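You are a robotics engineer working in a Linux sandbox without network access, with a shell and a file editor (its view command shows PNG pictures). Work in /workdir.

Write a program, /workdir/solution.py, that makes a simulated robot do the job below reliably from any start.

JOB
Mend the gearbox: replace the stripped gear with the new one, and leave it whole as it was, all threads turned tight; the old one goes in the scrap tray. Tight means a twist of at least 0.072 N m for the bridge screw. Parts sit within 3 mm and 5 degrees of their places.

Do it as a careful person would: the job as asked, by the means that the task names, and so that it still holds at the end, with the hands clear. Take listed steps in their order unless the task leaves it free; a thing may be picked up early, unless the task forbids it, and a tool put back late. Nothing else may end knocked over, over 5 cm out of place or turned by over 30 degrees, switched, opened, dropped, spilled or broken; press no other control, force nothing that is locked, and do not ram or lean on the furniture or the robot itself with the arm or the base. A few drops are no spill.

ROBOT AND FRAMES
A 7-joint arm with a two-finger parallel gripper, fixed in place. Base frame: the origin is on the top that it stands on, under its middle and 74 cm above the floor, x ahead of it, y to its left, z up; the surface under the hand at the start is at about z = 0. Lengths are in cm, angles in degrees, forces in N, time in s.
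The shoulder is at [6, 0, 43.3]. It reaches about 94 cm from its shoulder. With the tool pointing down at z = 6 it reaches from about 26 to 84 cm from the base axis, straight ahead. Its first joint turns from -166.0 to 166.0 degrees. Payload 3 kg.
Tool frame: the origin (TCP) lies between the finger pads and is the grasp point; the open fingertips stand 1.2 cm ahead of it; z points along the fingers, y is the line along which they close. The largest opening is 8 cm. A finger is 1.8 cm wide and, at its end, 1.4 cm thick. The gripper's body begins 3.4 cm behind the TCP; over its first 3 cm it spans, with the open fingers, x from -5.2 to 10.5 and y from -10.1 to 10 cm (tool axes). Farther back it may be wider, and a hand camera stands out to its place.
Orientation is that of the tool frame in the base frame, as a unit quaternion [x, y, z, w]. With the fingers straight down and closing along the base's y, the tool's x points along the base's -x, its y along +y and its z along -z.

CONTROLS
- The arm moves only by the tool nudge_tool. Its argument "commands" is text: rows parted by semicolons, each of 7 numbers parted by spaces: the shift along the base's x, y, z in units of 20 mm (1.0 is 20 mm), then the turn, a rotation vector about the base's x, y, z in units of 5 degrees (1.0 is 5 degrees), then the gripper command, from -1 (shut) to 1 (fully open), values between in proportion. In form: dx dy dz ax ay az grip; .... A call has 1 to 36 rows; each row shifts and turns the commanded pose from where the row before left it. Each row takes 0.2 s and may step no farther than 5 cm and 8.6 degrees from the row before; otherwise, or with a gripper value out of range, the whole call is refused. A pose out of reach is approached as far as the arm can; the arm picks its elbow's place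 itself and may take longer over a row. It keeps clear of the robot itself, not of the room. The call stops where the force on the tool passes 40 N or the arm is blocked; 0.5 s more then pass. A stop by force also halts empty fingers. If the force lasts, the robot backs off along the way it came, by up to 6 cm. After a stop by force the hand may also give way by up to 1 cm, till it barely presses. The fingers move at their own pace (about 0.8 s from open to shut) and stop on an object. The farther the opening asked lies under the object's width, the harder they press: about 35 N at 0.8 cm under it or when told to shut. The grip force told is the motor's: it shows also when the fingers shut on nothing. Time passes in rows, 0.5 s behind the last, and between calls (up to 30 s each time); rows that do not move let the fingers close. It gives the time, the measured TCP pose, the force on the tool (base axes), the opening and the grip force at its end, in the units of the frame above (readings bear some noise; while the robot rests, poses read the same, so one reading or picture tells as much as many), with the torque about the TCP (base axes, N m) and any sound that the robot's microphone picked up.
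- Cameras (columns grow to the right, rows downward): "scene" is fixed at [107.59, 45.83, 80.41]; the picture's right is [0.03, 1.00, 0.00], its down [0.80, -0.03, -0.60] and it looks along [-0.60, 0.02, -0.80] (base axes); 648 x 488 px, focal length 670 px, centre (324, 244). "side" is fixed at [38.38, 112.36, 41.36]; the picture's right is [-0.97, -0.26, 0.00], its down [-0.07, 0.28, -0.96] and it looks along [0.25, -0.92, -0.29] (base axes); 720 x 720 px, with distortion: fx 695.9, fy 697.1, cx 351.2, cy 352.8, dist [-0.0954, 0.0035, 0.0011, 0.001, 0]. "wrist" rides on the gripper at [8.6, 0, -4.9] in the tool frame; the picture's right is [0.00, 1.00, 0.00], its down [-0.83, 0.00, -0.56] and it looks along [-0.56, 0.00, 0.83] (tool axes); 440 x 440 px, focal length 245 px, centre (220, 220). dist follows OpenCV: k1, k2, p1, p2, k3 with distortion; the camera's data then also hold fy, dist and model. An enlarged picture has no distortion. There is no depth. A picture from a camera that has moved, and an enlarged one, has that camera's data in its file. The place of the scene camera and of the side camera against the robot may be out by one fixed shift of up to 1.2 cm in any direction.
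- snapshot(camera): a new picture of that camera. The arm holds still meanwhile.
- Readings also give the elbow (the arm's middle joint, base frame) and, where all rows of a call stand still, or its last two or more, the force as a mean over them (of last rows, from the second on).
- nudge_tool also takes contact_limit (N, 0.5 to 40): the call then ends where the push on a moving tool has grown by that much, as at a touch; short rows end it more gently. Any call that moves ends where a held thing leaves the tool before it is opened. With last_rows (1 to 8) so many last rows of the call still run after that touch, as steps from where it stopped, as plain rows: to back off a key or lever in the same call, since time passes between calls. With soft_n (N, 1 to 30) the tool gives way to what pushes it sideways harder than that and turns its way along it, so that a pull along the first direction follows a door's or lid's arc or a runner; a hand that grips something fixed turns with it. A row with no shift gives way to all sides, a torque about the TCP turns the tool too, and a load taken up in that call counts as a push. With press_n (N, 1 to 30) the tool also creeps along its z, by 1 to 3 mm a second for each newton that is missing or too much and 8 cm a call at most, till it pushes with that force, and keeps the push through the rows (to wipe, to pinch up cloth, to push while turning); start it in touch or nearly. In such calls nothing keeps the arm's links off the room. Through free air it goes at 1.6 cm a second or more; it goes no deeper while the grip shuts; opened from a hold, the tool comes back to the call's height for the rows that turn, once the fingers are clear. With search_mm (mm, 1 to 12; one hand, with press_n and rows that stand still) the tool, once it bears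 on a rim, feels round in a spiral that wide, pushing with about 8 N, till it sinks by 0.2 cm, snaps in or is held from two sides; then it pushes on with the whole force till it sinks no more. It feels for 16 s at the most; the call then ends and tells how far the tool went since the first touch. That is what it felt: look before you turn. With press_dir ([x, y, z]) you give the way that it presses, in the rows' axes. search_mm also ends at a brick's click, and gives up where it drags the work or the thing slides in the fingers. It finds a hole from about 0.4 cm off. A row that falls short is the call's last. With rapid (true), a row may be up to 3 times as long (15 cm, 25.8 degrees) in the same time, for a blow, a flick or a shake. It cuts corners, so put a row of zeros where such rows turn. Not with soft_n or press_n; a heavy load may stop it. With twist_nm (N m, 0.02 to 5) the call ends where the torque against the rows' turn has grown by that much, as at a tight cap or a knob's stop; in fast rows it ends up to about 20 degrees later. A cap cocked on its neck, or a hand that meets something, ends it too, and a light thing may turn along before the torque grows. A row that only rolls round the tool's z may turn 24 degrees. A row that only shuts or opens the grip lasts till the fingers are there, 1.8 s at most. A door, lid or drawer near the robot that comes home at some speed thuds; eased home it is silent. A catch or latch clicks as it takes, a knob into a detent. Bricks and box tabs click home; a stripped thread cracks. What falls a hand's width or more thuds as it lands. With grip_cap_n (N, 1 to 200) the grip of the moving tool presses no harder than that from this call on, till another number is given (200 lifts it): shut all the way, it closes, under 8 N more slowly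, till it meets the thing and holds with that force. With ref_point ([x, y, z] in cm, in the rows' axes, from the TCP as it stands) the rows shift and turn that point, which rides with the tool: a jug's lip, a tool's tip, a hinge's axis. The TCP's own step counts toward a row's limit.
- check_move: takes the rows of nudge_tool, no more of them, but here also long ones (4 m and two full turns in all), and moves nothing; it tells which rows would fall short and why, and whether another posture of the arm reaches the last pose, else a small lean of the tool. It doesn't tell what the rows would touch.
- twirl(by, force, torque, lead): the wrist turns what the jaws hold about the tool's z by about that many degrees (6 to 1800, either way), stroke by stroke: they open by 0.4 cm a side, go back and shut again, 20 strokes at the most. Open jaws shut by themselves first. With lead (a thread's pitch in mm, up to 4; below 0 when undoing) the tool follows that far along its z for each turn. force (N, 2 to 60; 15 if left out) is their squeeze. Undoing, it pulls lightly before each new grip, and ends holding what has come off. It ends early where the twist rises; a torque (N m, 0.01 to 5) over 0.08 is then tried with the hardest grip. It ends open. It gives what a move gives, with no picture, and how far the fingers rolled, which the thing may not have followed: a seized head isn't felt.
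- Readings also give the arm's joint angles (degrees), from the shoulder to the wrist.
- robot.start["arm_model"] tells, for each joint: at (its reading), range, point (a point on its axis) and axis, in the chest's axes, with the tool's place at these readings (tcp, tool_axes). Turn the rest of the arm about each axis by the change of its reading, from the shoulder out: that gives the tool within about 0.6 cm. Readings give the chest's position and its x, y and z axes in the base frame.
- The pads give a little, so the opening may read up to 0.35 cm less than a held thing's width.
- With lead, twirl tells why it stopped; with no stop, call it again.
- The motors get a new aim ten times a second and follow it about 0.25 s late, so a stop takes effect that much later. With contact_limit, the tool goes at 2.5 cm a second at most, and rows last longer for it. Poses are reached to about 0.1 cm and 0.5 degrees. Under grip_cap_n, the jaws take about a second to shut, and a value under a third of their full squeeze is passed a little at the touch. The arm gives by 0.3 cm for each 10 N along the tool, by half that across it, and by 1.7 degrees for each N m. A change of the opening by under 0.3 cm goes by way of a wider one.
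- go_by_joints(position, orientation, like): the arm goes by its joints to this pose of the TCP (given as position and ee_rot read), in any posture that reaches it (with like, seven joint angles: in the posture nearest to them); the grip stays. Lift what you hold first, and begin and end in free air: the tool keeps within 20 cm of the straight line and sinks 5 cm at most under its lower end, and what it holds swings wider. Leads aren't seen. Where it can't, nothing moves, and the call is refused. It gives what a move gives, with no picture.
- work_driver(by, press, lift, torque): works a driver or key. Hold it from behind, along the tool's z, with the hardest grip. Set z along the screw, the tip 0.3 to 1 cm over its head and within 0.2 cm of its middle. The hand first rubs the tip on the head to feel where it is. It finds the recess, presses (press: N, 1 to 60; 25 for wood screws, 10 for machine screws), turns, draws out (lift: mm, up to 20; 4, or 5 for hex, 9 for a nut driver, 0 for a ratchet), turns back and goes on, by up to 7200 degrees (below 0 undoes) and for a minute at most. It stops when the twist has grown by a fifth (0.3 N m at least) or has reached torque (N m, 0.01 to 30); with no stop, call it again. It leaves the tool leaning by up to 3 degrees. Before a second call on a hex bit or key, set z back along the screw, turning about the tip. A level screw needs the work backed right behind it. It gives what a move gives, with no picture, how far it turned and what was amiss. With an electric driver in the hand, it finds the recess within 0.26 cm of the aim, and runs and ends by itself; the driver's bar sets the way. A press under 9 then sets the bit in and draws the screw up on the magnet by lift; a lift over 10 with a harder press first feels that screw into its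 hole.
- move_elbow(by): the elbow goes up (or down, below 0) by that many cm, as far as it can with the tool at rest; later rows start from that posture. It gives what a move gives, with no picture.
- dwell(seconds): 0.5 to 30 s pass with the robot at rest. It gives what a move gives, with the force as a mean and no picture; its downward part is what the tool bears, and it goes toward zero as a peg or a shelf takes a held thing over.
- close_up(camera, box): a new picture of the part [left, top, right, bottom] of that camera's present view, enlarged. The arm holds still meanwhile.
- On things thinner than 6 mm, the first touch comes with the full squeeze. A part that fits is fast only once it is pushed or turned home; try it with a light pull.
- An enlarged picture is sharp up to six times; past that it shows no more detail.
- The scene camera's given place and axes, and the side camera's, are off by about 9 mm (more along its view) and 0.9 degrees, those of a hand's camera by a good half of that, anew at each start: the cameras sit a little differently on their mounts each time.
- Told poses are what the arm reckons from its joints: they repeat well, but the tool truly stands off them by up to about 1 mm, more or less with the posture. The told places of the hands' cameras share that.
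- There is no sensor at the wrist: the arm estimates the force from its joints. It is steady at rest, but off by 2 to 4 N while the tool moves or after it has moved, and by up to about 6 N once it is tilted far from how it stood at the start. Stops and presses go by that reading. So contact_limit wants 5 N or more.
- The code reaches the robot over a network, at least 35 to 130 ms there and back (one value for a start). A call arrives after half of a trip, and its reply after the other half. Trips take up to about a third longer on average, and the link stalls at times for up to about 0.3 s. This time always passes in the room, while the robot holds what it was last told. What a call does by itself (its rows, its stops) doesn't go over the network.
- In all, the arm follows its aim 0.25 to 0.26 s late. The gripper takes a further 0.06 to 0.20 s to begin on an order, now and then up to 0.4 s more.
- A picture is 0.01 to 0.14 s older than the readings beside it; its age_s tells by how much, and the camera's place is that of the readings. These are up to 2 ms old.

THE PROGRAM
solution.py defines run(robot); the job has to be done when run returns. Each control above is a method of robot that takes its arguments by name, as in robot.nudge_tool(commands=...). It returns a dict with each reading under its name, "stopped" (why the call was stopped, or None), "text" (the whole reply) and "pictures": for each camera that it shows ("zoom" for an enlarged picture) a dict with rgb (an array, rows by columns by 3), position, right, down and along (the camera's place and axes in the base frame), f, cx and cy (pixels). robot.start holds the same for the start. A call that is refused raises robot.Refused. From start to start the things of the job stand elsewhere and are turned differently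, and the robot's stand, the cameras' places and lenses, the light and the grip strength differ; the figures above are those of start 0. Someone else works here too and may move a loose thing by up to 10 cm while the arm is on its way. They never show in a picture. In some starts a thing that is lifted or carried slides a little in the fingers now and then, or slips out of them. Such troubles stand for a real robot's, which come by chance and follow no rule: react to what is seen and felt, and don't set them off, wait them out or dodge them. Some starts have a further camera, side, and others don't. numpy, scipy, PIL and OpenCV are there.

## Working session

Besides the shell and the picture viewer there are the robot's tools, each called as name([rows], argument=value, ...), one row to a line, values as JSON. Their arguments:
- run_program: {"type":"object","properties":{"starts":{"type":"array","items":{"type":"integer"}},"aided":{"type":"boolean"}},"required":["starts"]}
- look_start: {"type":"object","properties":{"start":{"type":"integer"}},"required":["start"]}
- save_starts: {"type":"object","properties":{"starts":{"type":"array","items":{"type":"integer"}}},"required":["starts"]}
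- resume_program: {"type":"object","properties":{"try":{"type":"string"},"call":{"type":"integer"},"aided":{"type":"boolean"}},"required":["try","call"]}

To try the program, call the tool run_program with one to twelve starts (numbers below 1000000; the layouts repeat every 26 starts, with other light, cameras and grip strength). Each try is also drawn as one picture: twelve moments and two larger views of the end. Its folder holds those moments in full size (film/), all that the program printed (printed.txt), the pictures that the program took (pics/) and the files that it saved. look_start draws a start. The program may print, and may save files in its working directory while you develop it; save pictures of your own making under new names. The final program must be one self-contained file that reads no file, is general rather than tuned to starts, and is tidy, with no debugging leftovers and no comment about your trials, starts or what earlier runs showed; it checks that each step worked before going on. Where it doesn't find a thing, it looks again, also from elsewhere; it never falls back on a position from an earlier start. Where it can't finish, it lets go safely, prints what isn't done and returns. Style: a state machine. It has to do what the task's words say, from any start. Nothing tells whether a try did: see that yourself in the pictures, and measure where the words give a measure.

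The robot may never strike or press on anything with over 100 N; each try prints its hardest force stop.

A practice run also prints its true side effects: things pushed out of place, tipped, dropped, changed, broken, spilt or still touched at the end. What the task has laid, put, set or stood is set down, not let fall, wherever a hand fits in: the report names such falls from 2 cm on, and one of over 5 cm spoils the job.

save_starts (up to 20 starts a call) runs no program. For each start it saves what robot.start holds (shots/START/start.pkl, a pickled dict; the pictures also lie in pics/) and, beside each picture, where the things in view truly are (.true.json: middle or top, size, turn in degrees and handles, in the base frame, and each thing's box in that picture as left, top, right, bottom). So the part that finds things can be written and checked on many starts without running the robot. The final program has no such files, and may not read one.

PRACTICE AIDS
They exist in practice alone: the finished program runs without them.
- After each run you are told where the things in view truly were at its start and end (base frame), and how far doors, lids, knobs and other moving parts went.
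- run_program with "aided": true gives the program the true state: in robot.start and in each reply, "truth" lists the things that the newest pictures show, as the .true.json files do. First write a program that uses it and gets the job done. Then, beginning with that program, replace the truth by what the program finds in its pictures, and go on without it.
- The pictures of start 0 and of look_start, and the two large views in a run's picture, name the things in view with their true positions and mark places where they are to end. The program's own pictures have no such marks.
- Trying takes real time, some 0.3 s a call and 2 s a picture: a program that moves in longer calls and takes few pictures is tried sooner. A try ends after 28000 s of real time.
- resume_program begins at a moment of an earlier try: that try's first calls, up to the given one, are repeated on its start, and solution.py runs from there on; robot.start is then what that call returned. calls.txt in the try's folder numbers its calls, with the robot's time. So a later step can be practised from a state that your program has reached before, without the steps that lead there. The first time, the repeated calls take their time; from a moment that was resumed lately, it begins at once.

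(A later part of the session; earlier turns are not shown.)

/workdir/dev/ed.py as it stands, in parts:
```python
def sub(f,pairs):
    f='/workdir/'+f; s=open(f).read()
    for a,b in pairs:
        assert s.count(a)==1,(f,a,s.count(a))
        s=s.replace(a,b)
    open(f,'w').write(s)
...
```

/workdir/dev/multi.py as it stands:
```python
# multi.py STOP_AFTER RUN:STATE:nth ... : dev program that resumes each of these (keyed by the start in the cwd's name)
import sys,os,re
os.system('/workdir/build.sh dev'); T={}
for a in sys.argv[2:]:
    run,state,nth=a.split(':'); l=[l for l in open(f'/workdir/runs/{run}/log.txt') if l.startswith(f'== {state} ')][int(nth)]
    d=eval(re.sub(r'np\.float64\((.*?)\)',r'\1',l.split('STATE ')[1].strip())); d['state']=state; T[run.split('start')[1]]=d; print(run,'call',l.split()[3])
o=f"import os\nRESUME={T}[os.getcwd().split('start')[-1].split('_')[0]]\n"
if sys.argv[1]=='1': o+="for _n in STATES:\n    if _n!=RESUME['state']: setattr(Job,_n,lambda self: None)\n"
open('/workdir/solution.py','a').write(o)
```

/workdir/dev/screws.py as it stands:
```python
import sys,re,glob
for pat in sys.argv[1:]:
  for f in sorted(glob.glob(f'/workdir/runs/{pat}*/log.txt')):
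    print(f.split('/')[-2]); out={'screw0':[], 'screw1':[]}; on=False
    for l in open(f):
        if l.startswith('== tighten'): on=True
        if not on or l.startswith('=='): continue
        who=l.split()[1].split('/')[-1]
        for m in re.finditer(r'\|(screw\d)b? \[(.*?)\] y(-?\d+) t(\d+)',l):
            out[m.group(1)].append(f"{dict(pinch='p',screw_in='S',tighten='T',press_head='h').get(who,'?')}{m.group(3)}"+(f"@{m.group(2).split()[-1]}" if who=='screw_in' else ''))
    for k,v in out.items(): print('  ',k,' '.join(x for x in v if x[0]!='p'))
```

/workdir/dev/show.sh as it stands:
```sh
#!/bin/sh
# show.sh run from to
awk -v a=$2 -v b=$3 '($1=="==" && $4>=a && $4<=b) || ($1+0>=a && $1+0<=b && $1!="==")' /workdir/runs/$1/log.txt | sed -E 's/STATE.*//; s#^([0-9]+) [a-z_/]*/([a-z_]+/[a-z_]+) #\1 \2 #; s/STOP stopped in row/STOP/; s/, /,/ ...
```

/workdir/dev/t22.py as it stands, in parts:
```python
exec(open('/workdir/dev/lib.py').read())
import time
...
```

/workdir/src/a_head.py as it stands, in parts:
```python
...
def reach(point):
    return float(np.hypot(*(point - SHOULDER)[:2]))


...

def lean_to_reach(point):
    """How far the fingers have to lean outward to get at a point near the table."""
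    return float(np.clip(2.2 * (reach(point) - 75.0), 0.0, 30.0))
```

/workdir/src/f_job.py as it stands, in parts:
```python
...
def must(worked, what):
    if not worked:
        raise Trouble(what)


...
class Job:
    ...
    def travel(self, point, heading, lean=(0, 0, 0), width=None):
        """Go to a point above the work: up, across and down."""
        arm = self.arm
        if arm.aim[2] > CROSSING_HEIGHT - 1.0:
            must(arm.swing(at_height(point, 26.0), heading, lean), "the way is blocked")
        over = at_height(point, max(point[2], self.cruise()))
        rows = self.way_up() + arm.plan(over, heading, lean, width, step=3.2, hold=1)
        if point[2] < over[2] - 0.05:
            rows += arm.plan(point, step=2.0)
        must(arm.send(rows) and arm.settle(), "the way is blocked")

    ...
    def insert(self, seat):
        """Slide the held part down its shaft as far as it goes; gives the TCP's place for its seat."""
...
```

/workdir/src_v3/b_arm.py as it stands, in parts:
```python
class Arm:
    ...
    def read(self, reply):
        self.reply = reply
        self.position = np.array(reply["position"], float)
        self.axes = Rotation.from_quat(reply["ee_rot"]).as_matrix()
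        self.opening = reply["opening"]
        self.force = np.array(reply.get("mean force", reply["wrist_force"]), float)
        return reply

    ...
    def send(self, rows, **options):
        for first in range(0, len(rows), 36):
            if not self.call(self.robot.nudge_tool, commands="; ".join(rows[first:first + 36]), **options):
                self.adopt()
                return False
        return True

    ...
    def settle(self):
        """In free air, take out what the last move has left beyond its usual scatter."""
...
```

```bash
cd /workdir && python3 dev/summ.py 049; python3 dev/screws.py 049 | tail -13; dev/show.sh 049_start219 128 160 200
```

```text
049_start212 elbow 37 52:lower STOP40; 138:new MOVED[-21.9,-19.4,1.6] t0; 152:brass MOVED[10.9,9.8,1.0] t0; 196:lower STOP; 222:lower STOP
049_start213 elbow 43 120:bring/travel stripped slid[0.1,-0.1,0.0] t10 z12.0; 124:set_down/release stripped slid[-0.2,-0.0,0.2] t0 z2.0; 139:new MOVED[7.0,-8.2,1.6] t0; 158:lower STOP; 159:insert STOP; 186:lower STOP; 211:lower STOP
049_start214 elbow 44 26:pinch STOP40; 104:lower STOP; 138:new MOVED[-15.4,-13.8,1.6] t0; 170:screw0b t26 z0.8; 185:lower STOP; 211:lower STOP
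049_start215 elbow 42 120:bring/travel stripped slid[0.0,-0.0,-0.0] t12 z12.1; 124:set_down/release stripped slid[-0.4,-0.0,0.5] t0 z2.0; 155:lower STOP; 156:insert STOP; 185:lower STOP; 210:lower STOP
049_start216 elbow 36 163:lower STOP40; 188:lower STOP; 214:lower STOP
049_start217 elbow 42 107:lower STOP; 140:new MOVED[0.0,-7.6,1.6] t0; 142:bring/travel new slid[-0.2,0.1,0.0] t0 z10.8; 159:pick_loose/pick brass slid[0.2,0.1,-0.1] t0 z1.6; 162:lower STOP; 162:insert/lower brass slid[-0.2,-0.1,-0.1] t0 z9.0; 163:insert STOP; 190:lower STOP; 215:lower STOP
049_start218 elbow 50 136:new MOVED[2.0,-7.8,1.6] t0; 168:screw0b t26 z0.8; 182:lower STOP; 209:lower STOP
049_start219 elbow 35 139:new MOVED[-22.2,-16.4,1.6] t0; 152:REACH; 164:REACH; 175:REACH; 185:REACH; 195:REACH
049_start220 elbow 43 167:pick_loose/pick bridge slid[0.2,-0.0,0.0] t0 z1.0; 180:lower STOP; 205:lower STOP
049_start221 elbow 42 141:new MOVED[4.8,-8.5,1.6] t0; 163:lower STOP; 164:insert STOP; 191:lower STOP; 216:lower STOP
049_start222 elbow 53 137:new MOVED[7.2,11.5,1.6] t0; 168:screw1 t26 z0.8; 172:lower STOP; 173:insert STOP; 183:lower STOP; 208:lower STOP
049_start223 elbow 45 146:lower STOP; 156:brass MOVED[-26.5,11.5,1.0] t0; 157:brass MOVED[-27.3,13.8,1.0] t0; 171:leaflet MOVED[-2.7,24.7,13.3] t0; 172:leaflet MOVED[-2.7,24.8,13.3] t0; 173:leaflet MOVED[-3.1,26.0,13.3] t0; 174:leaflet MOVED[-3.1,26.0,13.3] t0; 177:lower STOP; 179:lower STOP; 208:lower STOP; 235:lower STOP
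   screw1 
049_start220
   screw0 S-75@8.0 S7@8.0 S87@7.9 S170@7.9 S-110@7.8 S-31@7.7 S51@7.7 S-175@7.6 S179@7.6 T177 T175 h176 T174
   screw1 S-70@8.0 S8@8.0 S91@7.9 S170@7.9 S-111@7.8 S-29@7.7 S51@7.7 S-170@7.6 S-171@7.6 T-173 T-175 T-176
049_start221
   screw0 ?-154 S-74@8.0 S9@8.0 S91@7.9 S171@7.9 S-108@7.8 S-29@7.7 S55@7.7 S-179@7.6 S179@7.6 T178 T177 T176
   screw1 S-152@8.0 S-71@8.0 S9@7.9 S89@7.9 S168@7.8 S-112@7.7 S-31@7.7 S104@7.6 S102@7.6 ?103 T101 T99 h100 T98
049_start222
   screw0 S-69@8.0 S14@8.0 S97@7.9 S179@7.9 S-100@7.8 S-22@7.7 S57@7.7 S-169@7.6 S-170@7.6 T-171 T-173 T-174
   screw1 S-65@8.0 S17@8.0 S97@7.9 S179@7.9 S-100@7.8 S-20@7.7 S65@7.7 S-167@7.6 S-168@7.6 T-170 T-172 T-173
049_start223
   screw0 S-102@8.0 S-24@8.0 S59@7.9 S143@7.9 S-135@7.8 S-40@7.7 S51@7.7 S166@7.6 S157@7.6 T155 T154 T152
   screw1 S-101@8.0 S-17@8.0 S66@7.9 S149@7.9 S-132@7.8 S-53@7.7 S27@7.7 S166@7.6 S164@7.6 T161 T159 T157
128 travel/settle t360 p[-15.82,13.25,5.86] h-44 e59 j-1,46 o1.52 F[0,-1,0] |stripped [-15.9,13.5,3.9] y136 t0 in[0.09,0.27,1.96]
129 set_down/lower t363 p[-15.82,13.28,3.92] h-44 e58 j-1,49 o1.52 F[-2,-1,5] |stripped [-15.8,13.6,2.0] y136 t0 in[0.03,0.31,1.92]
130 set_down/release t365 p[-15.82,13.28,3.89] h-44 e58 j-1,49 o2.71 F[0,-1,1]
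131 survey/overlook t368 p[-15.79,13.3,34.01] h-44 e72 j-3,13 o7.99 F[-1,0,-1]
132 overlook/swing t370 p[2.04,10.21,36.04] h34 e75 j-10,-0 o7.99 F[1,0,0]
133 overlook/look close_up
== fit_new_gear call 133 t 370.1 
134 overlook/look close_up
135 sightings/look close_up
136 travel/swing t374 p[-16.64,-7.38,26.03] h23 e60 j-8,44 o7.99 F[0,0,2]
137 inspect/travel t376 p[-16.7,-7.41,13.99] h23 e53 j-8,58 o7.99 F[1,1,1]
138 inspect/look close_up
139 pick/travel t379 p[-18.46,-11.91,6.69] h23 e40 j-5,81 o3.06 F[-1,0,0] |new [-22.2,-16.4,1.6] y-175 t0
140 pick/lower t382 p[-18.48,-11.89,3.73] h23 e36 j-4,89 o3.06 F[-1,1,1]
141 pick/grasp t385 p[-18.48,-11.89,3.72] h23 e36 j-4,89 o0.0 F[-1,1,1]
142 pick/grasp t386 p[-18.48,-11.88,3.72] h23 e36 j-4,89 o3.1 F[-1,1,1]
143 free_hand t389 p[-18.55,-11.88,12.88] h23 e46 j-5,70 o3.89 F[-2,0,1]
== fit_new_gear call 143 t 388.7 
144 survey/overlook t391 p[-18.42,-11.88,33.92] h23 e57 j-8,50 o8.01 F[0,1,0]
145 overlook/swing t394 p[2.05,10.15,36.06] h34 e75 j-5,-0 o8.01 F[1,1,1]
146 overlook/look close_up
147 sightings/look close_up
148 sightings/look close_up
149 travel/swing t400 p[-19.55,-10.95,25.93] h22 e56 j-9,54 o8.01 F[0,-1,-1]
150 inspect/travel t401 p[-19.57,-10.95,14.06] h22 e48 j-8,67 o8.01 F[1,0,0]
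151 inspect/look close_up
152 pick/travel t404 p[-21.88,-15.69,12.33] h22 e36 j-2,88 o3.12 F[2,1,1] REACH
153 free_hand t406 p[-21.9,-15.64,13.05] h22 e39 j-2,84 o3.94 F[1,0,2]
== fit_new_gear call 153 t 406.1 
154 survey/overlook t408 p[-21.92,-15.69,34.03] h22 e54 j-3,57 o7.92 F[0,0,0]
155 overlook/swing t412 p[2.06,10.21,36.0] h33 e75 j-4,-0 o7.92 F[1,0,0]
156 overlook/look close_up
157 sightings/look close_up
158 sightings/look close_up
159 sightings/look close_up
160 travel/swing t420 p[-19.6,-11.16,26.0] h22 e55 j-9,54 o7.92 F[0,0,1]
```

```bash
cd /workdir && for r in 049 042 039; do echo $r; for d in runs/${r}_*; do echo -n "$(basename $d) "; awk '/^== fit_new_gear/{s="N"} /^== fit_brass_gear/{s="B"} /^== fit_bridge/{s="R"} /^== tighten/{s=""} s!="" && /insert\/bring\/travel/{l[s]=$0} s!="" && /insert t.*TEXT/{srch[s]=1} END{for(k in l){n=split(l[k],a," in\\["); printf "%s[%s%s  ",k,a[2],(srch[k]?"*":"")}; print ""}' $d/log.txt | sed -E 's/\|[^]]*\][^]]*t[0-9]+//g' | cut -c1-150; done; done; dev/show.sh 049_start223 150 180 170
```

```text
049
049_start212 N[-0.18, 0.04, 2.24]  B[0.06, -0.0, 1.26]  R[-0.01, -0.02, 0.97]    
049_start213 N[-0.07, 0.01, 1.98]  B[-0.09, -0.06, 1.17]*  R[-0.0, 0.04, 1.1]    
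049_start214 N[0.04, 0.03, 1.97]  B[0.09, 0.01, 1.14]  R[0.03, -0.01, 1.09]    
049_start215 N[-0.18, 0.01, 2.04]  B[-0.07, -0.06, 1.2]*  R[-0.02, -0.01, 1.08]    
049_start216 N[-0.29, -0.02, 2.19]  B[0.06, 0.02, 1.18]  R[0.04, 0.02, 1.08]    
049_start217 N[-0.33, 0.0, 2.2]  B[-0.08, 0.01, 1.13]*  R[0.07, 0.0, 1.06]    
049_start218 N[0.02, 0.0, 1.88]  B[0.0, 0.04, 1.21]  R[0.07, -0.05, 0.96]    
049_start219 
049_start220 N[-0.23, -0.01, 2.2]  B[0.0, -0.02, 1.16]  R[0.08, -0.05, 1.11]    
049_start221 N[-0.07, -0.04, 2.22]  B[0.1, 0.01, 1.24]*  R[-0.03, -0.01, 1.08]    
049_start222 N[0.04, -0.09, 1.98]  B[0.15, -0.02, 1.21]  R[-0.0, -0.05, 0.97]  *  
049_start223 N[0.02, 0.02, 1.98]  B[0.07, -0.02, 1.24]  R[-0.07, 0.03, 1.1]    
042
042_start104 N[-0.17, 0.04, 2.18]  B[-0.02, 0.03, 1.15]*  R[0.09, 0.0, 1.05]    
042_start110 N[0.1, -0.02, 1.94]  B[0.21, 0.04, 1.1]  R[0.12, 0.05, 1.07]    
042_start112 N[-0.33, -0.0, 2.18]  B[0.03, 0.02, 1.18]  R[0.06, 0.01, 1.02]    
042_start113 N[-0.27, 0.03, 2.12]  B[-0.08, 0.01, 1.1]*  R[-0.04, 0.01, 1.11]    
042_start116 
042_start118 N[0.03, -0.05, 1.87]*  B[0.02, 0.02, 1.11]*  R[-0.08, -0.01, 0.99]    
042_start119 N[-0.05, 0.06, 1.95]  B[0.01, -0.0, 1.21]  R[-0.07, 0.09, 1.08]    
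042_start121 N[-0.15, 0.01, 2.03]  B[-0.07, 0.02, 1.08]  R[-0.02, 0.02, 0.96]    
042_start123 N[0.08, 0.06, 1.86]  B[0.05, -0.01, 1.25]  R[0.02, -0.05, 1.01]    
042_start124 N[0.07, -0.04, 1.87]  B[0.03, -0.03, 1.25]  R[0.06, 0.01, 1.14]    
042_start125 N[0.09, -0.02, 1.93]  B[0.02, -0.02, 1.21]  R[0.05, 0.04, 1.05]    
042_start127 N[-0.04, 0.01, 2.03]  B[0.1, -0.03, 1.14]  R[-0.06, 0.02, 0.92]    
039
039_start1 N[0.08, 0.01, 2.08]  B[0.14, 0.02, 1.21]  R[-0.16, -0.01, 1.13]    
039_start10 N[0.09, 0.05, 1.85]  B[0.03, -0.01, 1.22]  R[-0.01, -0.0, 0.95]    
039_start13 N[-0.05, 0.02, 1.99]  B[-0.04, -0.04, 1.1]  R[-0.01, -0.04, 0.95]    
039_start16 N[0.04, -0.03, 1.95]  B[-0.0, 0.02, 1.24]  R[-0.04, -0.04, 1.01]    
039_start18 N[-0.18, 0.02, 2.05]  B[-0.01, -0.05, 1.06]*  R[-0.03, -0.01, 1.04]    
039_start22 N[-0.25, -0.01, 2.17]  B[-0.01, 0.06, 1.13]  R[-1.67, -9.97, 9.62]  
039_start4 N[-0.13, -0.08, 2.17]  B[0.2, -0.01, 1.31]  R[-0.2, -0.02, 0.94]    
039_start7 N[-0.06, 0.01, 2.06]  B[0.07, -0.03, 1.19]  R[-0.07, -0.04, 1.08]    
150 overlook/swing t401 p[0.24,10.44,35.98] h89 e75 j3,-4 o7.99 F[-1,4,1]
151 overlook/look close_up
152 sightings/look close_up
153 travel/swing t408 p[-26.68,-0.28,25.98] h-113 e63 j-1,38 o7.99 F[1,1,0]
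154 inspect/travel t409 p[-26.71,-0.29,13.97] h-113 e57 j-1,50 o7.99 F[1,2,0]
155 inspect/look close_up
156 pick/travel t417 p[-24.71,4.94,5.24] h64 e53 j-27,59 o3.81 F[1,1,0] |brass [-26.5,11.5,1.0] y-108 t0
157 travel/settle t418 p[-24.63,5.0,5.24] h64 e53 j-27,59 o3.81 F[1,0,0] |brass [-27.3,13.8,1.0] y-109 t0
158 pick/lower t421 p[-24.54,5.03,2.25] h64 e51 j-25,63 o3.81 F[0,1,1]
159 pick/grasp t423 p[-24.54,5.03,2.26] h64 e51 j-25,63 o0.0 F[0,1,0]
160 pick/grasp t425 p[-24.54,5.03,2.26] h64 e51 j-25,63 o3.81 F[0,1,0]
161 free_hand t428 p[-24.54,5.05,13.06] h64 e59 j-31,50 o4.59 F[0,2,-3]
== fit_brass_gear call 161 t 427.5 
162 survey/overlook t429 p[-24.51,5.03,34.04] h64 e68 j-40,29 o7.99 F[0,2,0]
163 overlook/swing t432 p[0.2,10.4,36.02] h89 e75 j6,-4 o7.99 F[0,3,2]
164 overlook/look close_up
165 sightings/look close_up
166 sightings/look close_up
167 travel/swing t440 p[-29.93,8.73,26.07] h-119 e68 j-0,27 o7.99 F[0,3,0]
168 inspect/travel t442 p[-29.96,8.73,13.87] h-119 e62 j-1,40 o7.99 F[0,2,0]
169 travel/settle t442 p[-29.95,8.74,14.01] h-119 e62 j-1,40 o7.99 F[-1,2,-1]
170 inspect/look close_up
171 pick/travel t450 p[-27.18,13.75,5.25] h58 e57 j-29,52 o3.77 F[1,1,4] |leaflet [-2.7,24.7,13.3] y-176 t0
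172 travel/settle t451 p[-27.27,13.84,5.26] h58 e57 j-29,52 o3.77 F[0,2,4] |leaflet [-2.7,24.8,13.3] y-176 t0
173 pick/lower t454 p[-27.26,13.83,2.23] h58 e55 j-28,56 o3.77 F[-2,1,3] |leaflet [-3.1,26.0,13.3] y-178 t0
174 pick/grasp t456 p[-27.27,13.85,2.21] h58 e55 j-28,56 o2.11 F[-2,1,2] |leaflet [-3.1,26.0,13.3] y-179 t0
175 pick_loose/pick t457 p[-27.27,13.82,2.83] h58 e55 j-29,55 o2.11 F[-1,0,0] |brass [-27.3,13.8,1.6] y-109 t0 in[-0.02,-0.0,1.23]
176 bring/travel t461 p[3.83,-0.03,11.54] h-2 e59 j-24,48 o2.11 F[0,3,-2] |brass [3.8,-0.1,10.3] y-168 t0 in[0.07,-0.02,1.24]
177 insert/lower t465 p[3.88,-0.07,8.41] h-1 e57 j-23,52 o2.01 F[-3,2,2] STOP 15: the force on the tool changed by as much as was ask |new [0.1,-0.0,5.8] y-28 t1 |brass [
178 fit_gear/release t467 p[3.79,-0.02,8.45] h-1 e57 j-23,52 o2.82 F[-2,2,1]
179 fit_gear/lower t468 p[3.79,-0.01,8.28] h-2 e57 j-22,52 o2.82 F[-1,2,1] STOP 4: the force on the tool changed by as much as was aske
180 fit_gear/grasp t470 p[3.74,-0.06,8.43] h-2 e57 j-22,52 o2.01 F[-1,2,1]
```

```bash
cd /workdir && cat > dev/moved.py <<'EOF'
import re,glob,numpy as np,sys
n=0
for f in sorted(glob.glob('/workdir/runs/0[3-9]*/log.txt')):
    txt=open(f).read()
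    if '== find_gearbox' not in txt or '== fit_new_gear' not in txt: continue
    n+=1; last={}; g=None; st=''
    for l in txt.splitlines():
        if l.startswith('=='):
            st=l.split()[1]
            try: g=eval(re.sub(r'np\.float64\((.*?)\)',r'\1',l.split('STATE ')[1]))['g']
            except Exception: pass
            continue
        p=re.search(r' p(\[.*?\])',l)
        for m in re.finditer(r'\|(\w+) (\[.*?\]) y(-?\d+) t(\d+)( in)?',l):
            k=m.group(1); q=np.array(eval(m.group(2)))
            if not m.group(5) and not k.startswith('screw') and g and q[2]<2.5 and int(m.group(4))<3 and l.split()[1].endswith(('travel','swing','overlook')) and (k not in last or (last[k][2]<2.5 and np.linalg.norm(q-last[k])>1.0)):
                w=np.array(g[0])+np.array(g[1])@q
                print(f.split('/')[-2],st,l.split()[0],'/'.join(l.split()[1].split('/')[-2:]),k,last.get(k),q,'r %.0f'%np.hypot(w[0]-6,w[1]),'tcp',p.group(1))
            last[k]=q
print(n)
EOF
python3 dev/moved.py | cut -c1-170 | grep -v "new None" ; echo; python3 dev/moved.py | grep "new None" | awk '{print $1,$4,$7,$8,$9,$10,$11,$12}' | tail -40 | column -c 200
```

```text
046_start200 remove_brass_gear 103 bring/travel cross None [16.3 -0.1  1.5] r 71 tcp [17.73, 6.29, 11.44]
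049_start212 fit_brass_gear 152 pick/travel brass [15.4  5.5  1. ] [10.9  9.8  1. ] r 51 tcp [15.43, 5.59, 5.23]
049_start223 fit_brass_gear 156 pick/travel brass [-24.5   5.    1. ] [-26.5  11.5   1. ] r 59 tcp [-24.71, 4.94, 5.24]
46
bash: column: command not found
```

```bash
cd /workdir && for f in runs/0[3-4]*/printed.txt; do s=$(grep -v -E "^t [0-9]|mended|in hand|INJECT|^$" $f | head -3 | tr '\n' ';' | cut -c1-150); [ -n "$s" ] && echo "$(dirname $f | cut -d/ -f2) $s"; done | grep -v -E "^04[5-8]" | tail -40; python3 dev/moved.py | grep "new None" | awk '{printf "%s:%s ", $1, $(NF-4)}'
```

```text
030_start12 seen-true mm [1.41 1.79];true 135 at [ 0.22 -1.57] -> [0.5  0.27] dF [0.63 5.23] 0.0 open 0.8;true 225 at [ 0.01 -1.78] -> [ 1.   -1.92] dF [2.11 0.37
030_start24 seen-true mm [-2.62 -1.28];true 135 at [-0.41  2.11] -> [-0.62 -0.08] dF [ 0.71 -6.36] 2.2 open 0.77;true 225 at [-0.84  2.39] -> [-1.05  2.46] dF [-0
031_start24 pinch [62.95 41.64  0.  ] 0.75 31.1;pinch [62.94 41.64  0.  ] 0.75 31.3;0 True [-0.08  0.02  9.32] [-3.   0.3 -1.1] 0.75 back True [-0.01  0.03  9.27]
031_start3 pinch [48.68 34.78  0.  ] 0.76 20.5;pinch [48.64 34.75  0.  ] 0.76 20.1;0 True [0.13 0.06 9.35] [2.4 0.  1.5] 0.79 back True [-0.    0.01  9.28] (56.0
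032_start0 fit_brass_gear: the fingers have missed the brass gear;
032_start3 fit_brass_gear: the brass gear stays 0.9 cm above its seat;fit_brass_gear: the brass gear is not in sight;fit_brass_gear: the brass gear is not in sig
033_start19 cal [10. 27. 61.] [ 97.  49. -61. 122.  61.  49.  43.];high [21. 20. 64.] [  56.   35.   -9.  124.   15.   22. -195.];low [ 8. 29. 57.] [ 99.  55. -51
033_start3 cal [ 2. 29. 57.] [113.  58. -67. 120.  69.  56.  51.];high [14. 25. 63.] [  80.   39.  -21.  121.   32.   25. -207.];low [ 1. 30. 55.] [113.  60. -56
034_start1 Traceback (most recent call last):;  File "<frozen runpy>", line 203, in _run_module_as_main;  File "<frozen runpy>", line 88, in _run_code;
034_start19 2 the fingers do not get round the new gear;
034_start2 2 the new gear does not come down;
034_start3 0 the fingers do not get round the new gear;1 the fingers do not get round the new gear;2 the fingers do not get round the new gear;
034_start5 Traceback (most recent call last):;  File "<frozen runpy>", line 203, in _run_module_as_main;  File "<frozen runpy>", line 88, in _run_code;
034_start7 Traceback (most recent call last):;  File "<frozen runpy>", line 203, in _run_module_as_main;  File "<frozen runpy>", line 88, in _run_code;
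035_start11 scrap_old_gear: the stripped gear does not lie in the tray;scrap_old_gear: the fingers have missed the stripped gear;scrap_old_gear: the fingers have 
035_start19 scrap_old_gear: the stripped gear does not lie in the tray;scrap_old_gear: the fingers have missed the stripped gear;scrap_old_gear: the fingers have 
035_start2 scrap_old_gear: the stripped gear does not lie in the tray;scrap_old_gear: the fingers have missed the stripped gear;scrap_old_gear: the fingers have 
035_start3 scrap_old_gear: the stripped gear does not lie in the tray;scrap_old_gear: the fingers have missed the stripped gear;scrap_old_gear: the fingers have 
036_start2 remove_brass_gear: the brass gear has slipped out;scrap_old_gear: the stripped gear has slipped out;
037_start5 Traceback (most recent call last):;  File "<frozen runpy>", line 203, in _run_module_as_main;  File "<frozen runpy>", line 88, in _run_code;
038_start5 3.0 0 [('plate', [14.2, 9.3, 0.3], 0), ('screw', [6.3, 9.1, 0.8], 0), ('screw', [22.2, 9.1, 0.8], 0)];5.3 0 [('plate', [14.2, 9.3, 0.3], 0), ('screw',
039_start16 remove_brass_gear: the brass gear has slipped out;remove_brass_gear: the brass gear does not lie on the table;
039_start22 remove_bridge: the bridge has slipped out;fit_bridge: the bridge has slipped out;fit_bridge: the bridge is no longer where it was seen;
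039_start7 fit_new_gear: the fingers have missed the new gear;
040_start3 final [(-175, 7.6)];  undo 229 [-0.01, 0.05, 0.1];  undo 234 [-0.21, -0.01, 0.12];
041_start3 final -175;loosened 1.0;loosened 1.0;
042_start116 loosen_screws: the fingers have missed a screw;remove_bridge: the bridge has slipped out;remove_brass_gear: the fingers have missed the brass gear;
042_start121 loosen_screws: the fingers have missed a screw;loosen_screws: the fingers have missed a screw;
043_start116 remove_bridge: the bridge has slipped out;remove_bridge: the bridge does not lie on the table;remove_bridge: the fingers have missed the bridge;
049_start212 fit_brass_gear: the fingers have missed the brass gear;
049_start219 fit_new_gear: the fingers have missed the new gear;fit_new_gear: the way is blocked;fit_new_gear: the way is blocked;
049_start223 fit_brass_gear: the fingers have missed the brass gear;
039_start7:78 046_start200:80 046_start202:67 049_start219:88 
```

```bash
cd /workdir && dev/show.sh 049_start212 49 55 200; dev/show.sh 049_start214 23 29 200; dev/show.sh 049_start216 160 166 200; dev/show.sh 049_start222 168 186 230
```

```text
49 loosen_screws/unscrew t150 p[-7.93,0.04,9.76] h40 e61 j-12,43 o0.78 F[-1,0,0] |screw0 [-7.9,0.0,8.2] y-152 t0
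50 unscrew/let_go_of_screw t152 p[-7.9,0.03,10.7] h40 e61 j-13,42 o1.78 F[-1,-1,1] |screw0 [-7.9,0.0,8.1] y-152 t0
51 touch/travel t156 p[7.97,-0.03,10.91] h-45 e62 j3,40 o0.0 F[-1,-1,-1]
52 touch/lower t157 p[7.98,-0.03,9.69] h-45 e61 j3,42 o0.05 F[-1,-1,0] STOP 7: the force on the tool passed its limit at 40 N (the 
53 feel_head/touch t158 p[7.94,0.03,10.63] h-45 e62 j3,40 o0.0 F[0,-2,0]
54 unscrew/pinch t164 p[7.9,-0.03,9.37] h135 e58 j34,50 o0.77 F[1,0,0]
55 loosen_screws/unscrew t167 p[7.93,-0.03,9.45] h56 e61 j-17,44 o0.77 F[3,-2,0] |screw1 [7.9,0.0,7.7] y55 t0
23 touch/lower t49 p[7.83,-0.01,9.6] h-45 e61 j4,42 o0.0 F[0,-1,7]
24 feel_head/touch t50 p[7.74,0.04,10.58] h-45 e62 j4,40 o0.0 F[3,0,0]
25 feel_screws/pinch t54 p[8.06,0.0,9.26] h-135 e60 j21,45 o0.79 F[-1,3,0]
26 feel_screws/pinch t58 p[7.94,0.1,9.29] h135 e58 j35,51 o0.77 F[0,-1,1] STOP 12: the force on the tool passed its limit at 40 N (the
27 feel_screws/pinch t60 p[7.96,0.11,9.25] h135 e58 j35,51 o0.79 F[0,-2,-1]
28 feel_screws/let_go_of_screw t62 p[7.94,0.01,10.23] h135 e59 j36,50 o1.78 F[1,-2,-2]
29 touch/travel t68 p[-7.86,-0.14,10.88] h-45 e62 j6,41 o0.0 F[0,0,-2]
160 bring/travel t422 p[3.8,0.0,11.38] h-47 e55 j-16,54 o2.18 F[0,1,-2] |brass [3.7,0.0,10.2] y133 t0 in[0.06,0.02,1.18]
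161 insert/lower t426 p[3.8,0.0,7.47] h-47 e53 j-15,59 o2.18 F[0,0,4] |brass [3.7,0.0,6.3] y133 t0 in[0.06,0.02,1.17]
162 fit_gear/release t428 p[3.79,0.02,7.47] h-47 e53 j-15,59 o2.86 F[0,1,0]
163 fit_gear/lower t429 p[3.73,-0.03,7.33] h-48 e52 j-15,60 o2.88 F[1,1,1] STOP 3: the force on the tool passed its limit at 40 N (the 
== fit_bridge call 163 t 429.3 
164 survey/overlook t432 p[3.77,-0.01,33.98] h-48 e65 j-20,34 o7.98 F[0,0,-1]
165 overlook/swing t435 p[1.16,10.29,35.99] h39 e74 j-4,6 o7.98 F[0,1,0]
166 overlook/look close_up
168 pick/grasp t446 p[19.51,2.72,1.3] h-172 e53 j9,59 o2.35 F[0,-1,1] |bridge [19.5,2.8,0.3] y-172 t0 |screw1 [14.8,-3.7,0.8] y-102 t26
169 pick_loose/pick t447 p[19.56,2.69,1.89] h-172 e53 j9,58 o2.35 F[1,0,-2] |bridge [19.5,2.7,0.9] y-172 t0 in[-0.02,-0.01,0.99] |screw1 [14.6,-3.6,0.8] y-101 t0
170 see_bridge_in_hand/look close_up
171 bring/travel t450 p[0.0,-0.07,10.57] h135 e58 j19,49 o2.35 F[-1,0,-1] |bridge [0.0,-0.0,9.6] y135 t0 in[-0.0,-0.05,0.97] |screw0 [-8.0,-0.0,9.5] y-153 t0 |screw1 [7.9,-0.1,9.5] y-149 t0
172 insert/lower t453 p[-0.01,-0.04,9.32] h135 e57 j19,51 o2.35 F[0,-2,1] STOP 8: the force on the tool changed by as much as was aske |bridge [0.0,-0.0,8.3] y135 t0 in[0.01,-0.02,1.02] |screw0 [-8.0,0.1,8.2] y-147 t0 |screw1 [7.8
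173 fit_bridge/insert t455 p[-0.01,0.02,8.68] h135 e57 j18,51 o2.35 F[0,-3,6] STOP 3: it sank and bears again,or is held from two sides;  TEXT topped in row 3: it sank and bears again,or is held from two sides; the commanded pose 
174 insert/lower t456 p[-0.01,-0.01,8.68] h135 e57 j18,51 o2.35 F[0,-1,5]
175 fit_bridge/release t458 p[-0.01,-0.01,8.68] h135 e57 j18,51 o3.55 F[1,0,0]
176 touch/travel t465 p[-5.88,0.07,10.54] h-45 e59 j-11,48 o0.0 F[0,0,0]
177 touch/lower t467 p[-5.92,0.09,9.22] h-45 e58 j-11,49 o0.0 F[-3,-5,6]
178 fit_bridge/touch t468 p[-5.9,0.04,10.25] h-45 e58 j-11,48 o0.0 F[0,0,0]
179 touch/travel t470 p[5.83,-0.08,10.5] h-45 e59 j-13,47 o0.0 F[1,-1,0]
180 touch/lower t473 p[5.85,-0.05,9.23] h-45 e58 j-12,49 o0.0 F[-2,-3,8]
181 fit_bridge/touch t474 p[5.82,-0.09,10.16] h-45 e59 j-13,48 o0.0 F[1,0,-1]
== tighten_screws call 181 t 473.7 
182 touch/travel t476 p[-7.97,0.02,10.86] h-45 e59 j-11,48 o0.0 F[1,0,-1]
183 touch/lower t478 p[-7.96,0.03,10.13] h-45 e58 j-11,49 o0.0 F[0,0,2] STOP 6: the force on the tool changed by as much as was aske
184 feel_head/touch t479 p[-7.95,0.08,10.68] h-45 e59 j-11,48 o0.0 F[0,-1,0]
185 screw_in/pinch t483 p[-7.94,0.06,9.61] h41 e56 j-25,53 o0.79 F[0,0,0]
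186 tighten_screws/screw_in t486 p[-7.94,0.08,9.55] h121 e57 j22,52 o0.77 F[0,2,1] |screw0 [-7.9,0.0,8.0] y-69 t0
```

```bash
cd /workdir && cat > /tmp/e1.py <<'EOF'
import sys; sys.path.insert(0,'/workdir/dev')
from ed import *
sub('src/a_head.py' if 'def lean_to_reach' in open('/workdir/src/a_head.py').read() else 'src/b_arm.py',[
('float(np.clip(2.2 * (reach(point) - 75.0), 0.0, 30.0))','float(np.interp(reach(point), (75.0, 83.0, 85.5), (0.0, 20.0, 35.0)))')])
sub('src/f_job.py',[('''        must(arm.send(rows) and arm.settle(), "the way is blocked")''','''        must(arm.send(rows) and arm.settle(), "the hand does not get where it should")''')])
EOF
python3 /tmp/e1.py; python3 dev/multi.py 1 046_start205:scrap_old_gear:1 046_start209:scrap_old_gear:1 046_start203:scrap_old_gear:1 046_start206:scrap_old_gear:1 046_start210:scrap_old_gear:1 046_start200:fit_new_gear:2 046_start207:fit_new_gear:1 046_start202:fit_new_gear:1 046_start204:fit_new_gear:1
```

```text
1474 solution.py
046_start205 call 124
046_start209 call 126
046_start203 call 123
046_start206 call 123
046_start210 call 124
046_start200 call 158
046_start207 call 177
046_start202 call 144
046_start204 call 200
```

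resume_program(try="046_start205", call=124, aided=true)

```text
start 205: the program ran to its end; ended at 580 s after 109 calls; force stops 0; side effects: gd worn was dropped, not set down; picture: runs/050_start205/film.png
truly, at the start (base frame, cm): steel pinion middle [60.0, 30.5, 5.8], turned 135.0 degrees; new gear middle [75.8, 31.4, 1.6], turned -172.0 degrees; brass gear middle [54.6, 35.9, 6.3], turned 135.0 degrees; bridge plate middle [57.3, 33.2, 7.7], turned 135.0 degrees; bridge screw middle [62.9, 27.6, 7.6], turned 135.0 degrees; bridge screw middle [51.7, 38.8, 7.6], turned 135.0 degrees; stripped gear middle [57.1, 33.1, 5.8], turned 135.0 degrees; scrap top [74.6, 11.3, 0.4], turned 135.0 degrees; leaflet middle [41.4, 9.4, 13.3], turned 153.0 degrees; cross screwdriver middle [43.7, 49.5, 1.5], turned -138.0 degrees; scrap tray middle [74.6, 11.3, 1.4], turned 135.0 degrees
truly, at the end (base frame, cm): steel pinion middle [60.0, 30.6, 5.8], turned 135.0 degrees; new gear middle [75.8, 31.4, 1.6], turned -172.0 degrees; brass gear middle [65.2, 18.8, 1.0], turned 98.0 degrees; bridge plate middle [39.7, 34.8, 0.3], turned 140.0 degrees; bridge screw middle [45.8, 29.8, 0.8], turned 173.0 degrees; bridge screw middle [33.8, 40.0, 0.8], turned 145.0 degrees; stripped gear middle [45.7, 26.0, 1.5], turned 173.0 degrees; scrap top [74.6, 11.3, 0.4], turned 135.0 degrees; leaflet middle [41.4, 9.4, 13.3], turned 153.0 degrees; cross screwdriver middle [43.7, 49.5, 1.5], turned -138.0 degrees; scrap tray middle [74.6, 11.3, 1.4], turned 135.0 degrees
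scrap_old_gear: the fingers have missed the fallen gear
scrap_old_gear: the fingers have missed the fallen gear
scrap_old_gear: the fingers have missed the fallen gear
scrap_old_gear: the fingers have missed the fallen gear
scrap_old_gear: the fingers have missed the fallen gear
scrap_old_gear: the fingers have missed the fallen gear
Not done: scrapping the stripped gear, fitting the new gear, fitting the brass gear, fitting the bridge, tightening the screws
t 579.7 calls 107
```

resume_program(try="046_start203", call=123, aided=true)

```text
start 203: the program ran to its end; ended at 520 s after 105 calls; force stops 1, the hardest at 40 N; side effects: none; picture: runs/051_start203/film.png
truly, at the start (base frame, cm): steel pinion middle [60.0, 30.5, 5.8], turned 135.0 degrees; new gear middle [78.1, 14.1, 1.6], turned 3.0 degrees; brass gear middle [54.6, 35.9, 6.3], turned 135.0 degrees; bridge plate middle [57.3, 33.2, 7.7], turned 135.0 degrees; bridge screw middle [62.9, 27.6, 7.6], turned 135.0 degrees; bridge screw middle [51.7, 38.8, 7.6], turned 135.0 degrees; stripped gear middle [57.1, 33.1, 5.8], turned 135.0 degrees; scrap top [77.9, 31.5, 0.4], turned 49.0 degrees; leaflet middle [39.1, 10.4, 13.3], turned 126.0 degrees; label roll middle [63.6, -28.3, 13.5], turned 135.0 degrees
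truly, at the end (base frame, cm): steel pinion middle [60.0, 30.5, 5.8], turned 135.0 degrees; new gear middle [78.1, 14.1, 1.6], turned 3.0 degrees; brass gear middle [69.5, 20.7, 1.0], turned 98.0 degrees; bridge plate middle [64.1, 15.4, 0.3], turned 148.0 degrees; bridge screw middle [70.8, 11.2, 0.8], turned 147.0 degrees; bridge screw middle [57.5, 19.6, 0.8], turned -137.0 degrees; stripped gear middle [63.6, 38.9, 1.5], turned -152.0 degrees; scrap top [77.9, 31.5, 0.4], turned 49.0 degrees; scrap tray middle [77.9, 31.5, 1.4], turned 49.0 degrees; cross screwdriver middle [44.7, 51.3, 1.5], turned -119.0 degrees; leaflet middle [39.1, 10.4, 13.3], turned 126.0 degrees
scrap_old_gear: the fingers have missed the fallen gear
scrap_old_gear: the fingers have missed the fallen gear
scrap_old_gear: the fingers have missed the fallen gear
scrap_old_gear: the fingers have missed the fallen gear
scrap_old_gear: the fingers have missed the fallen gear
scrap_old_gear: the fingers have missed the fallen gear
Not done: scrapping the stripped gear, fitting the new gear, fitting the brass gear, fitting the bridge, tightening the screws
t 519.9 calls 103
```

resume_program(try="046_start206", call=123, aided=true)

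```text
start 206: the program ran to its end; ended at 557 s after 104 calls; force stops 0; side effects: none; picture: runs/052_start206/film.png
truly, at the start (base frame, cm): steel pinion middle [60.0, 44.7, 5.8], turned 135.0 degrees; new gear middle [79.9, 35.3, 1.6], turned 33.0 degrees; brass gear middle [54.6, 50.1, 6.3], turned 135.0 degrees; bridge plate middle [57.3, 47.4, 7.7], turned 135.0 degrees; bridge screw middle [62.9, 41.8, 7.6], turned 135.0 degrees; bridge screw middle [51.7, 53.0, 7.6], turned 135.0 degrees; stripped gear middle [57.1, 47.2, 5.8], turned 135.0 degrees; scrap top [67.7, 26.0, 0.4], turned 41.0 degrees
truly, at the end (base frame, cm): steel pinion middle [60.0, 44.7, 5.8], turned 135.0 degrees; new gear middle [79.9, 35.3, 1.6], turned 33.0 degrees; brass gear middle [58.1, 32.2, 1.0], turned 98.0 degrees; bridge plate middle [40.7, 51.5, 0.3], turned 138.0 degrees; bridge screw middle [46.5, 46.2, 0.8], turned -146.0 degrees; bridge screw middle [34.8, 56.9, 0.8], turned -151.0 degrees; stripped gear middle [50.7, 42.4, 1.4], turned 67.0 degrees; scrap top [67.7, 26.0, 0.4], turned 41.0 degrees; leaflet middle [40.7, 22.4, 13.3], turned 138.0 degrees; scrap tray middle [67.7, 26.0, 1.4], turned 41.0 degrees; cross screwdriver middle [53.2, 68.1, 1.5], turned -120.0 degrees
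scrap_old_gear: the fingers have missed the fallen gear
scrap_old_gear: the fingers have missed the fallen gear
scrap_old_gear: the fingers have missed the fallen gear
scrap_old_gear: the fingers have missed the fallen gear
scrap_old_gear: the fingers have missed the fallen gear
scrap_old_gear: the fingers have missed the fallen gear
Not done: scrapping the stripped gear, fitting the new gear, fitting the brass gear, fitting the bridge, tightening the screws
t 556.5 calls 102
```

resume_program(try="046_start210", call=124, aided=true)

```text
start 210: the program ran to its end; ended at 454 s after 59 calls; force stops 0; side effects: none; picture: runs/053_start210/film.png
truly, at the start (base frame, cm): steel pinion middle [52.9, 37.6, 5.8], turned 135.0 degrees; new gear middle [74.2, 32.3, 1.6], turned -7.0 degrees; brass gear middle [47.5, 43.0, 6.3], turned 135.0 degrees; bridge plate middle [50.2, 40.3, 7.7], turned 135.0 degrees; bridge screw middle [55.8, 34.7, 7.6], turned 135.0 degrees; bridge screw middle [44.6, 45.9, 7.6], turned 135.0 degrees; stripped gear middle [50.0, 40.1, 5.8], turned 135.0 degrees; scrap top [64.4, 18.3, 0.4], turned 135.0 degrees; leaflet middle [33.5, 14.6, 13.3], turned 124.0 degrees; cross screwdriver middle [32.7, 50.7, 1.5], turned -107.0 degrees; scrap tray middle [64.4, 18.3, 1.4], turned 135.0 degrees
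truly, at the end (base frame, cm): steel pinion middle [52.9, 37.6, 5.8], turned 135.0 degrees; new gear middle [74.2, 32.3, 1.6], turned -7.0 degrees; brass gear middle [51.7, 25.1, 1.0], turned 98.0 degrees; bridge plate middle [44.2, 59.3, 0.3], turned 137.0 degrees; bridge screw middle [50.0, 54.0, 0.8], turned 121.0 degrees; bridge screw middle [38.4, 64.8, 0.8], turned -147.0 degrees; stripped gear middle [64.9, 17.6, 2.0], turned -134.0 degrees; scrap top [64.4, 18.3, 0.4], turned 135.0 degrees; leaflet middle [33.5, 14.6, 13.3], turned 124.0 degrees; cross screwdriver middle [32.7, 50.7, 1.5], turned -107.0 degrees; scrap tray middle [64.4, 18.3, 1.4], turned 135.0 degrees
scrap_old_gear: the fingers do not get round the fallen gear
scrap_old_gear: the fingers do not get round the fallen gear
t 453.4 calls 57
```

```bash
cd /workdir; for r in 050_start205 051_start203 052_start206 053_start210; do echo $r; grep -E "pick|grasp|lay_in|set_down" runs/$r/log.txt | sed -E 's#^([0-9]+) [a-z_/]*/([a-z_]+/[a-z_]+) #\1 \2 #; s/STOP stopped in row/STOP/; s/, /,/g' | cut -c1-190 | head -14; done
```

```text
050_start205
13 pick/travel t382 p[0.08,13.78,5.72] h45 e62 j-32,42 o7.06 F[-1,3,-1]
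14 travel/settle t383 p[0.09,13.79,5.74] h45 e62 j-32,42 o7.06 F[2,2,-1]
15 pick/lower t386 p[0.08,13.85,2.72] h45 e59 j-29,47 o7.06 F[1,3,1]
16 pick/grasp t388 p[0.03,13.71,3.13] h45 e60 j-30,46 o2.91 F[1,4,6] |stripped [-0.2,14.3,1.7] y-166 t125
17 pick/grasp t391 p[0.05,13.73,3.15] h45 e60 j-30,46 o7.03 F[1,3,1] |stripped [-0.1,14.6,1.5] y-177 t132
31 pick/travel t420 p[0.61,15.1,4.99] h45 e62 j-30,42 o7.03 F[1,2,1]
32 pick/lower t423 p[0.64,15.15,2.06] h45 e59 j-26,46 o7.03 F[2,2,0]
33 pick/grasp t425 p[0.58,14.98,2.53] h45 e60 j-27,46 o3.81 F[2,1,7] |stripped [0.4,14.5,1.7] y-169 t124
34 pick/grasp t428 p[0.59,14.93,2.74] h45 e60 j-27,46 o7.03 F[1,1,1] |stripped [0.8,14.3,1.5] y-171 t131
48 pick/travel t456 p[1.48,14.63,5.0] h46 e62 j-30,42 o7.03 F[2,3,1]
49 travel/settle t457 p[1.45,14.56,5.03] h46 e61 j-31,42 o7.03 F[1,2,1]
50 pick/lower t460 p[1.44,14.56,2.04] h46 e59 j-27,47 o7.03 F[1,3,-1]
51 pick/grasp t462 p[1.42,14.39,2.57] h46 e59 j-28,46 o3.78 F[2,2,6] |stripped [1.2,14.2,1.8] y-165 t124
52 pick/grasp t466 p[1.45,14.31,2.94] h46 e60 j-29,46 o7.08 F[2,2,0] |stripped [1.9,14.2,1.5] y-169 t131
051_start203
13 pick/travel t362 p[0.19,-7.66,5.48] h45 e53 j-9,59 o7.0 F[0,-1,2]
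14 pick/lower t366 p[0.23,-7.58,2.47] h45 e50 j-9,63 o7.0 F[1,1,1]
15 pick/grasp t368 p[0.23,-7.56,2.45] h45 e50 j-9,63 o3.98 F[1,0,1] |stripped [-0.4,-7.1,1.5] y172 t131
16 pick/grasp t370 p[0.24,-7.56,2.45] h45 e50 j-9,63 o7.07 F[1,0,2] |stripped [-0.6,-7.3,1.4] y172 t132
30 pick/travel t391 p[0.13,-7.69,5.42] h50 e53 j-9,59 o7.07 F[1,1,1]
31 pick/lower t394 p[0.14,-7.67,2.45] h50 e50 j-9,63 o7.07 F[-1,0,1]
32 pick/grasp t396 p[0.14,-7.68,2.46] h50 e50 j-9,63 o3.94 F[0,-1,0] |stripped [-0.6,-7.3,1.5] y175 t132
33 pick/grasp t398 p[0.14,-7.68,2.46] h50 e50 j-9,63 o7.06 F[0,0,0] |stripped [-0.9,-7.7,1.4] y177 t131
48 pick/travel t420 p[-0.34,-8.24,5.43] h49 e52 j-10,60 o7.06 F[2,0,1]
49 pick/lower t423 p[-0.34,-8.26,2.48] h49 e50 j-9,64 o7.06 F[0,0,1]
50 pick/grasp t425 p[-0.34,-8.68,3.18] h49 e50 j-10,64 o2.57 F[2,2,7] |stripped [-0.8,-7.4,1.9] y-156 t120
51 pick/grasp t429 p[-0.45,-8.91,3.79] h49 e50 j-10,63 o7.0 F[0,0,0] |stripped [-1.2,-7.9,1.4] y-144 t132
65 pick/travel t450 p[-0.58,-7.86,5.49] h44 e52 j-9,59 o7.0 F[0,0,0]
66 pick/lower t452 p[-0.56,-7.83,2.47] h44 e50 j-8,63 o7.0 F[-1,1,1]
052_start206
13 pick/travel t368 p[0.69,9.47,5.33] h-162 e58 j4,48 o7.05 F[0,0,-1]
14 pick/lower t371 p[0.69,9.43,2.41] h-162 e56 j3,53 o7.05 F[1,1,-2]
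15 pick/grasp t374 p[0.67,9.66,2.79] h-163 e56 j4,52 o3.62 F[-3,-5,7] |stripped [0.9,9.8,1.8] y86 t125
16 pick/grasp t376 p[0.65,9.63,3.18] h-163 e57 j4,51 o7.1 F[0,-1,0] |stripped [0.8,9.7,1.5] y81 t132
30 pick/travel t404 p[0.12,10.09,5.55] h-158 e59 j2,47 o7.1 F[0,-1,-2]
31 pick/lower t407 p[0.11,10.15,2.51] h-158 e56 j2,52 o7.1 F[-1,0,-1]
32 pick/grasp t409 p[0.41,10.01,3.29] h-158 e57 j2,51 o2.81 F[-4,0,9] |stripped [0.6,9.8,1.8] y77 t123
33 pick/grasp t412 p[0.51,9.72,4.18] h-157 e57 j2,50 o7.02 F[-1,0,-2] |stripped [1.5,9.2,1.5] y80 t132
47 pick/travel t439 p[0.65,9.69,5.49] h-157 e58 j3,48 o7.02 F[0,0,0]
48 pick/lower t442 p[0.66,9.74,2.44] h-157 e56 j2,52 o7.02 F[-1,0,-2]
49 pick/grasp t445 p[0.54,9.94,2.97] h-158 e57 j3,51 o3.07 F[-6,-7,7] |stripped [0.8,9.7,1.6] y77 t128
50 pick/grasp t447 p[0.55,9.92,2.94] h-158 e57 j3,51 o7.05 F[0,-1,1] |stripped [0.8,9.6,1.5] y80 t132
64 pick/travel t475 p[0.04,10.09,5.49] h-158 e59 j3,47 o7.05 F[1,-1,-2]
65 pick/lower t478 p[0.08,10.11,2.46] h-158 e56 j3,52 o7.05 F[1,2,0]
053_start210
13 pick/travel t369 p[-13.45,5.85,4.37] h-52 e59 j-16,47 o7.1 F[1,-1,-1]
14 pick/lower t371 p[-13.41,5.85,3.2] h-52 e58 j-15,49 o7.1 F[0,-1,0] STOP 7: the force on the tool changed by as much as was aske
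28 pick/travel t397 p[-13.36,5.85,4.34] h-52 e59 j-16,47 o7.1 F[1,0,0]
29 travel/settle t398 p[-13.51,5.95,4.34] h-52 e59 j-16,47 o7.1 F[1,0,0]
30 pick/lower t400 p[-13.43,5.88,3.24] h-52 e58 j-15,49 o7.1 F[0,0,0] STOP 7: the force on the tool changed by as much as was aske
44 pick/travel t426 p[-13.4,5.9,4.32] h-97 e59 j-9,46 o7.1 F[0,0,0]
45 pick/lower t429 p[-13.43,5.88,2.01] h-97 e57 j-9,50 o7.1 F[0,0,1] STOP 11: the force on the tool changed by as much as was ask |brass [-11.8,9.7,1.0] y98 t0
46 pick/grasp t431 p[-13.46,5.9,2.07] h-97 e57 j-9,50 o5.5 F[1,-1,0]
47 pick_loose/pick t432 p[-13.45,5.88,2.67] h-97 e58 j-9,49 o5.5 F[1,-1,-2] |stripped [-13.5,5.5,2.6] y-43 t11
48 bring/travel t436 p[-26.0,5.39,13.98] h172 e63 j8,38 o5.5 F[0,0,-2] |stripped [-26.4,5.4,13.9] y-134 t10
49 travel/settle t437 p[-26.1,5.43,14.04] h172 e63 j7,38 o5.5 F[1,0,-2] |stripped [-26.5,5.5,14.0] y-134 t11
50 travel/settle t438 p[-26.05,5.55,14.01] h172 e63 j7,38 o5.5 F[0,0,-1] |stripped [-26.5,5.6,14.0] y-134 t11
51 lay_in_tray/look close_up
52 bring/travel t440 p[-25.98,5.43,3.76] h172 e56 j5,52 o5.5 F[1,0,0] |stripped [-26.5,5.5,3.7] y-134 t11
```

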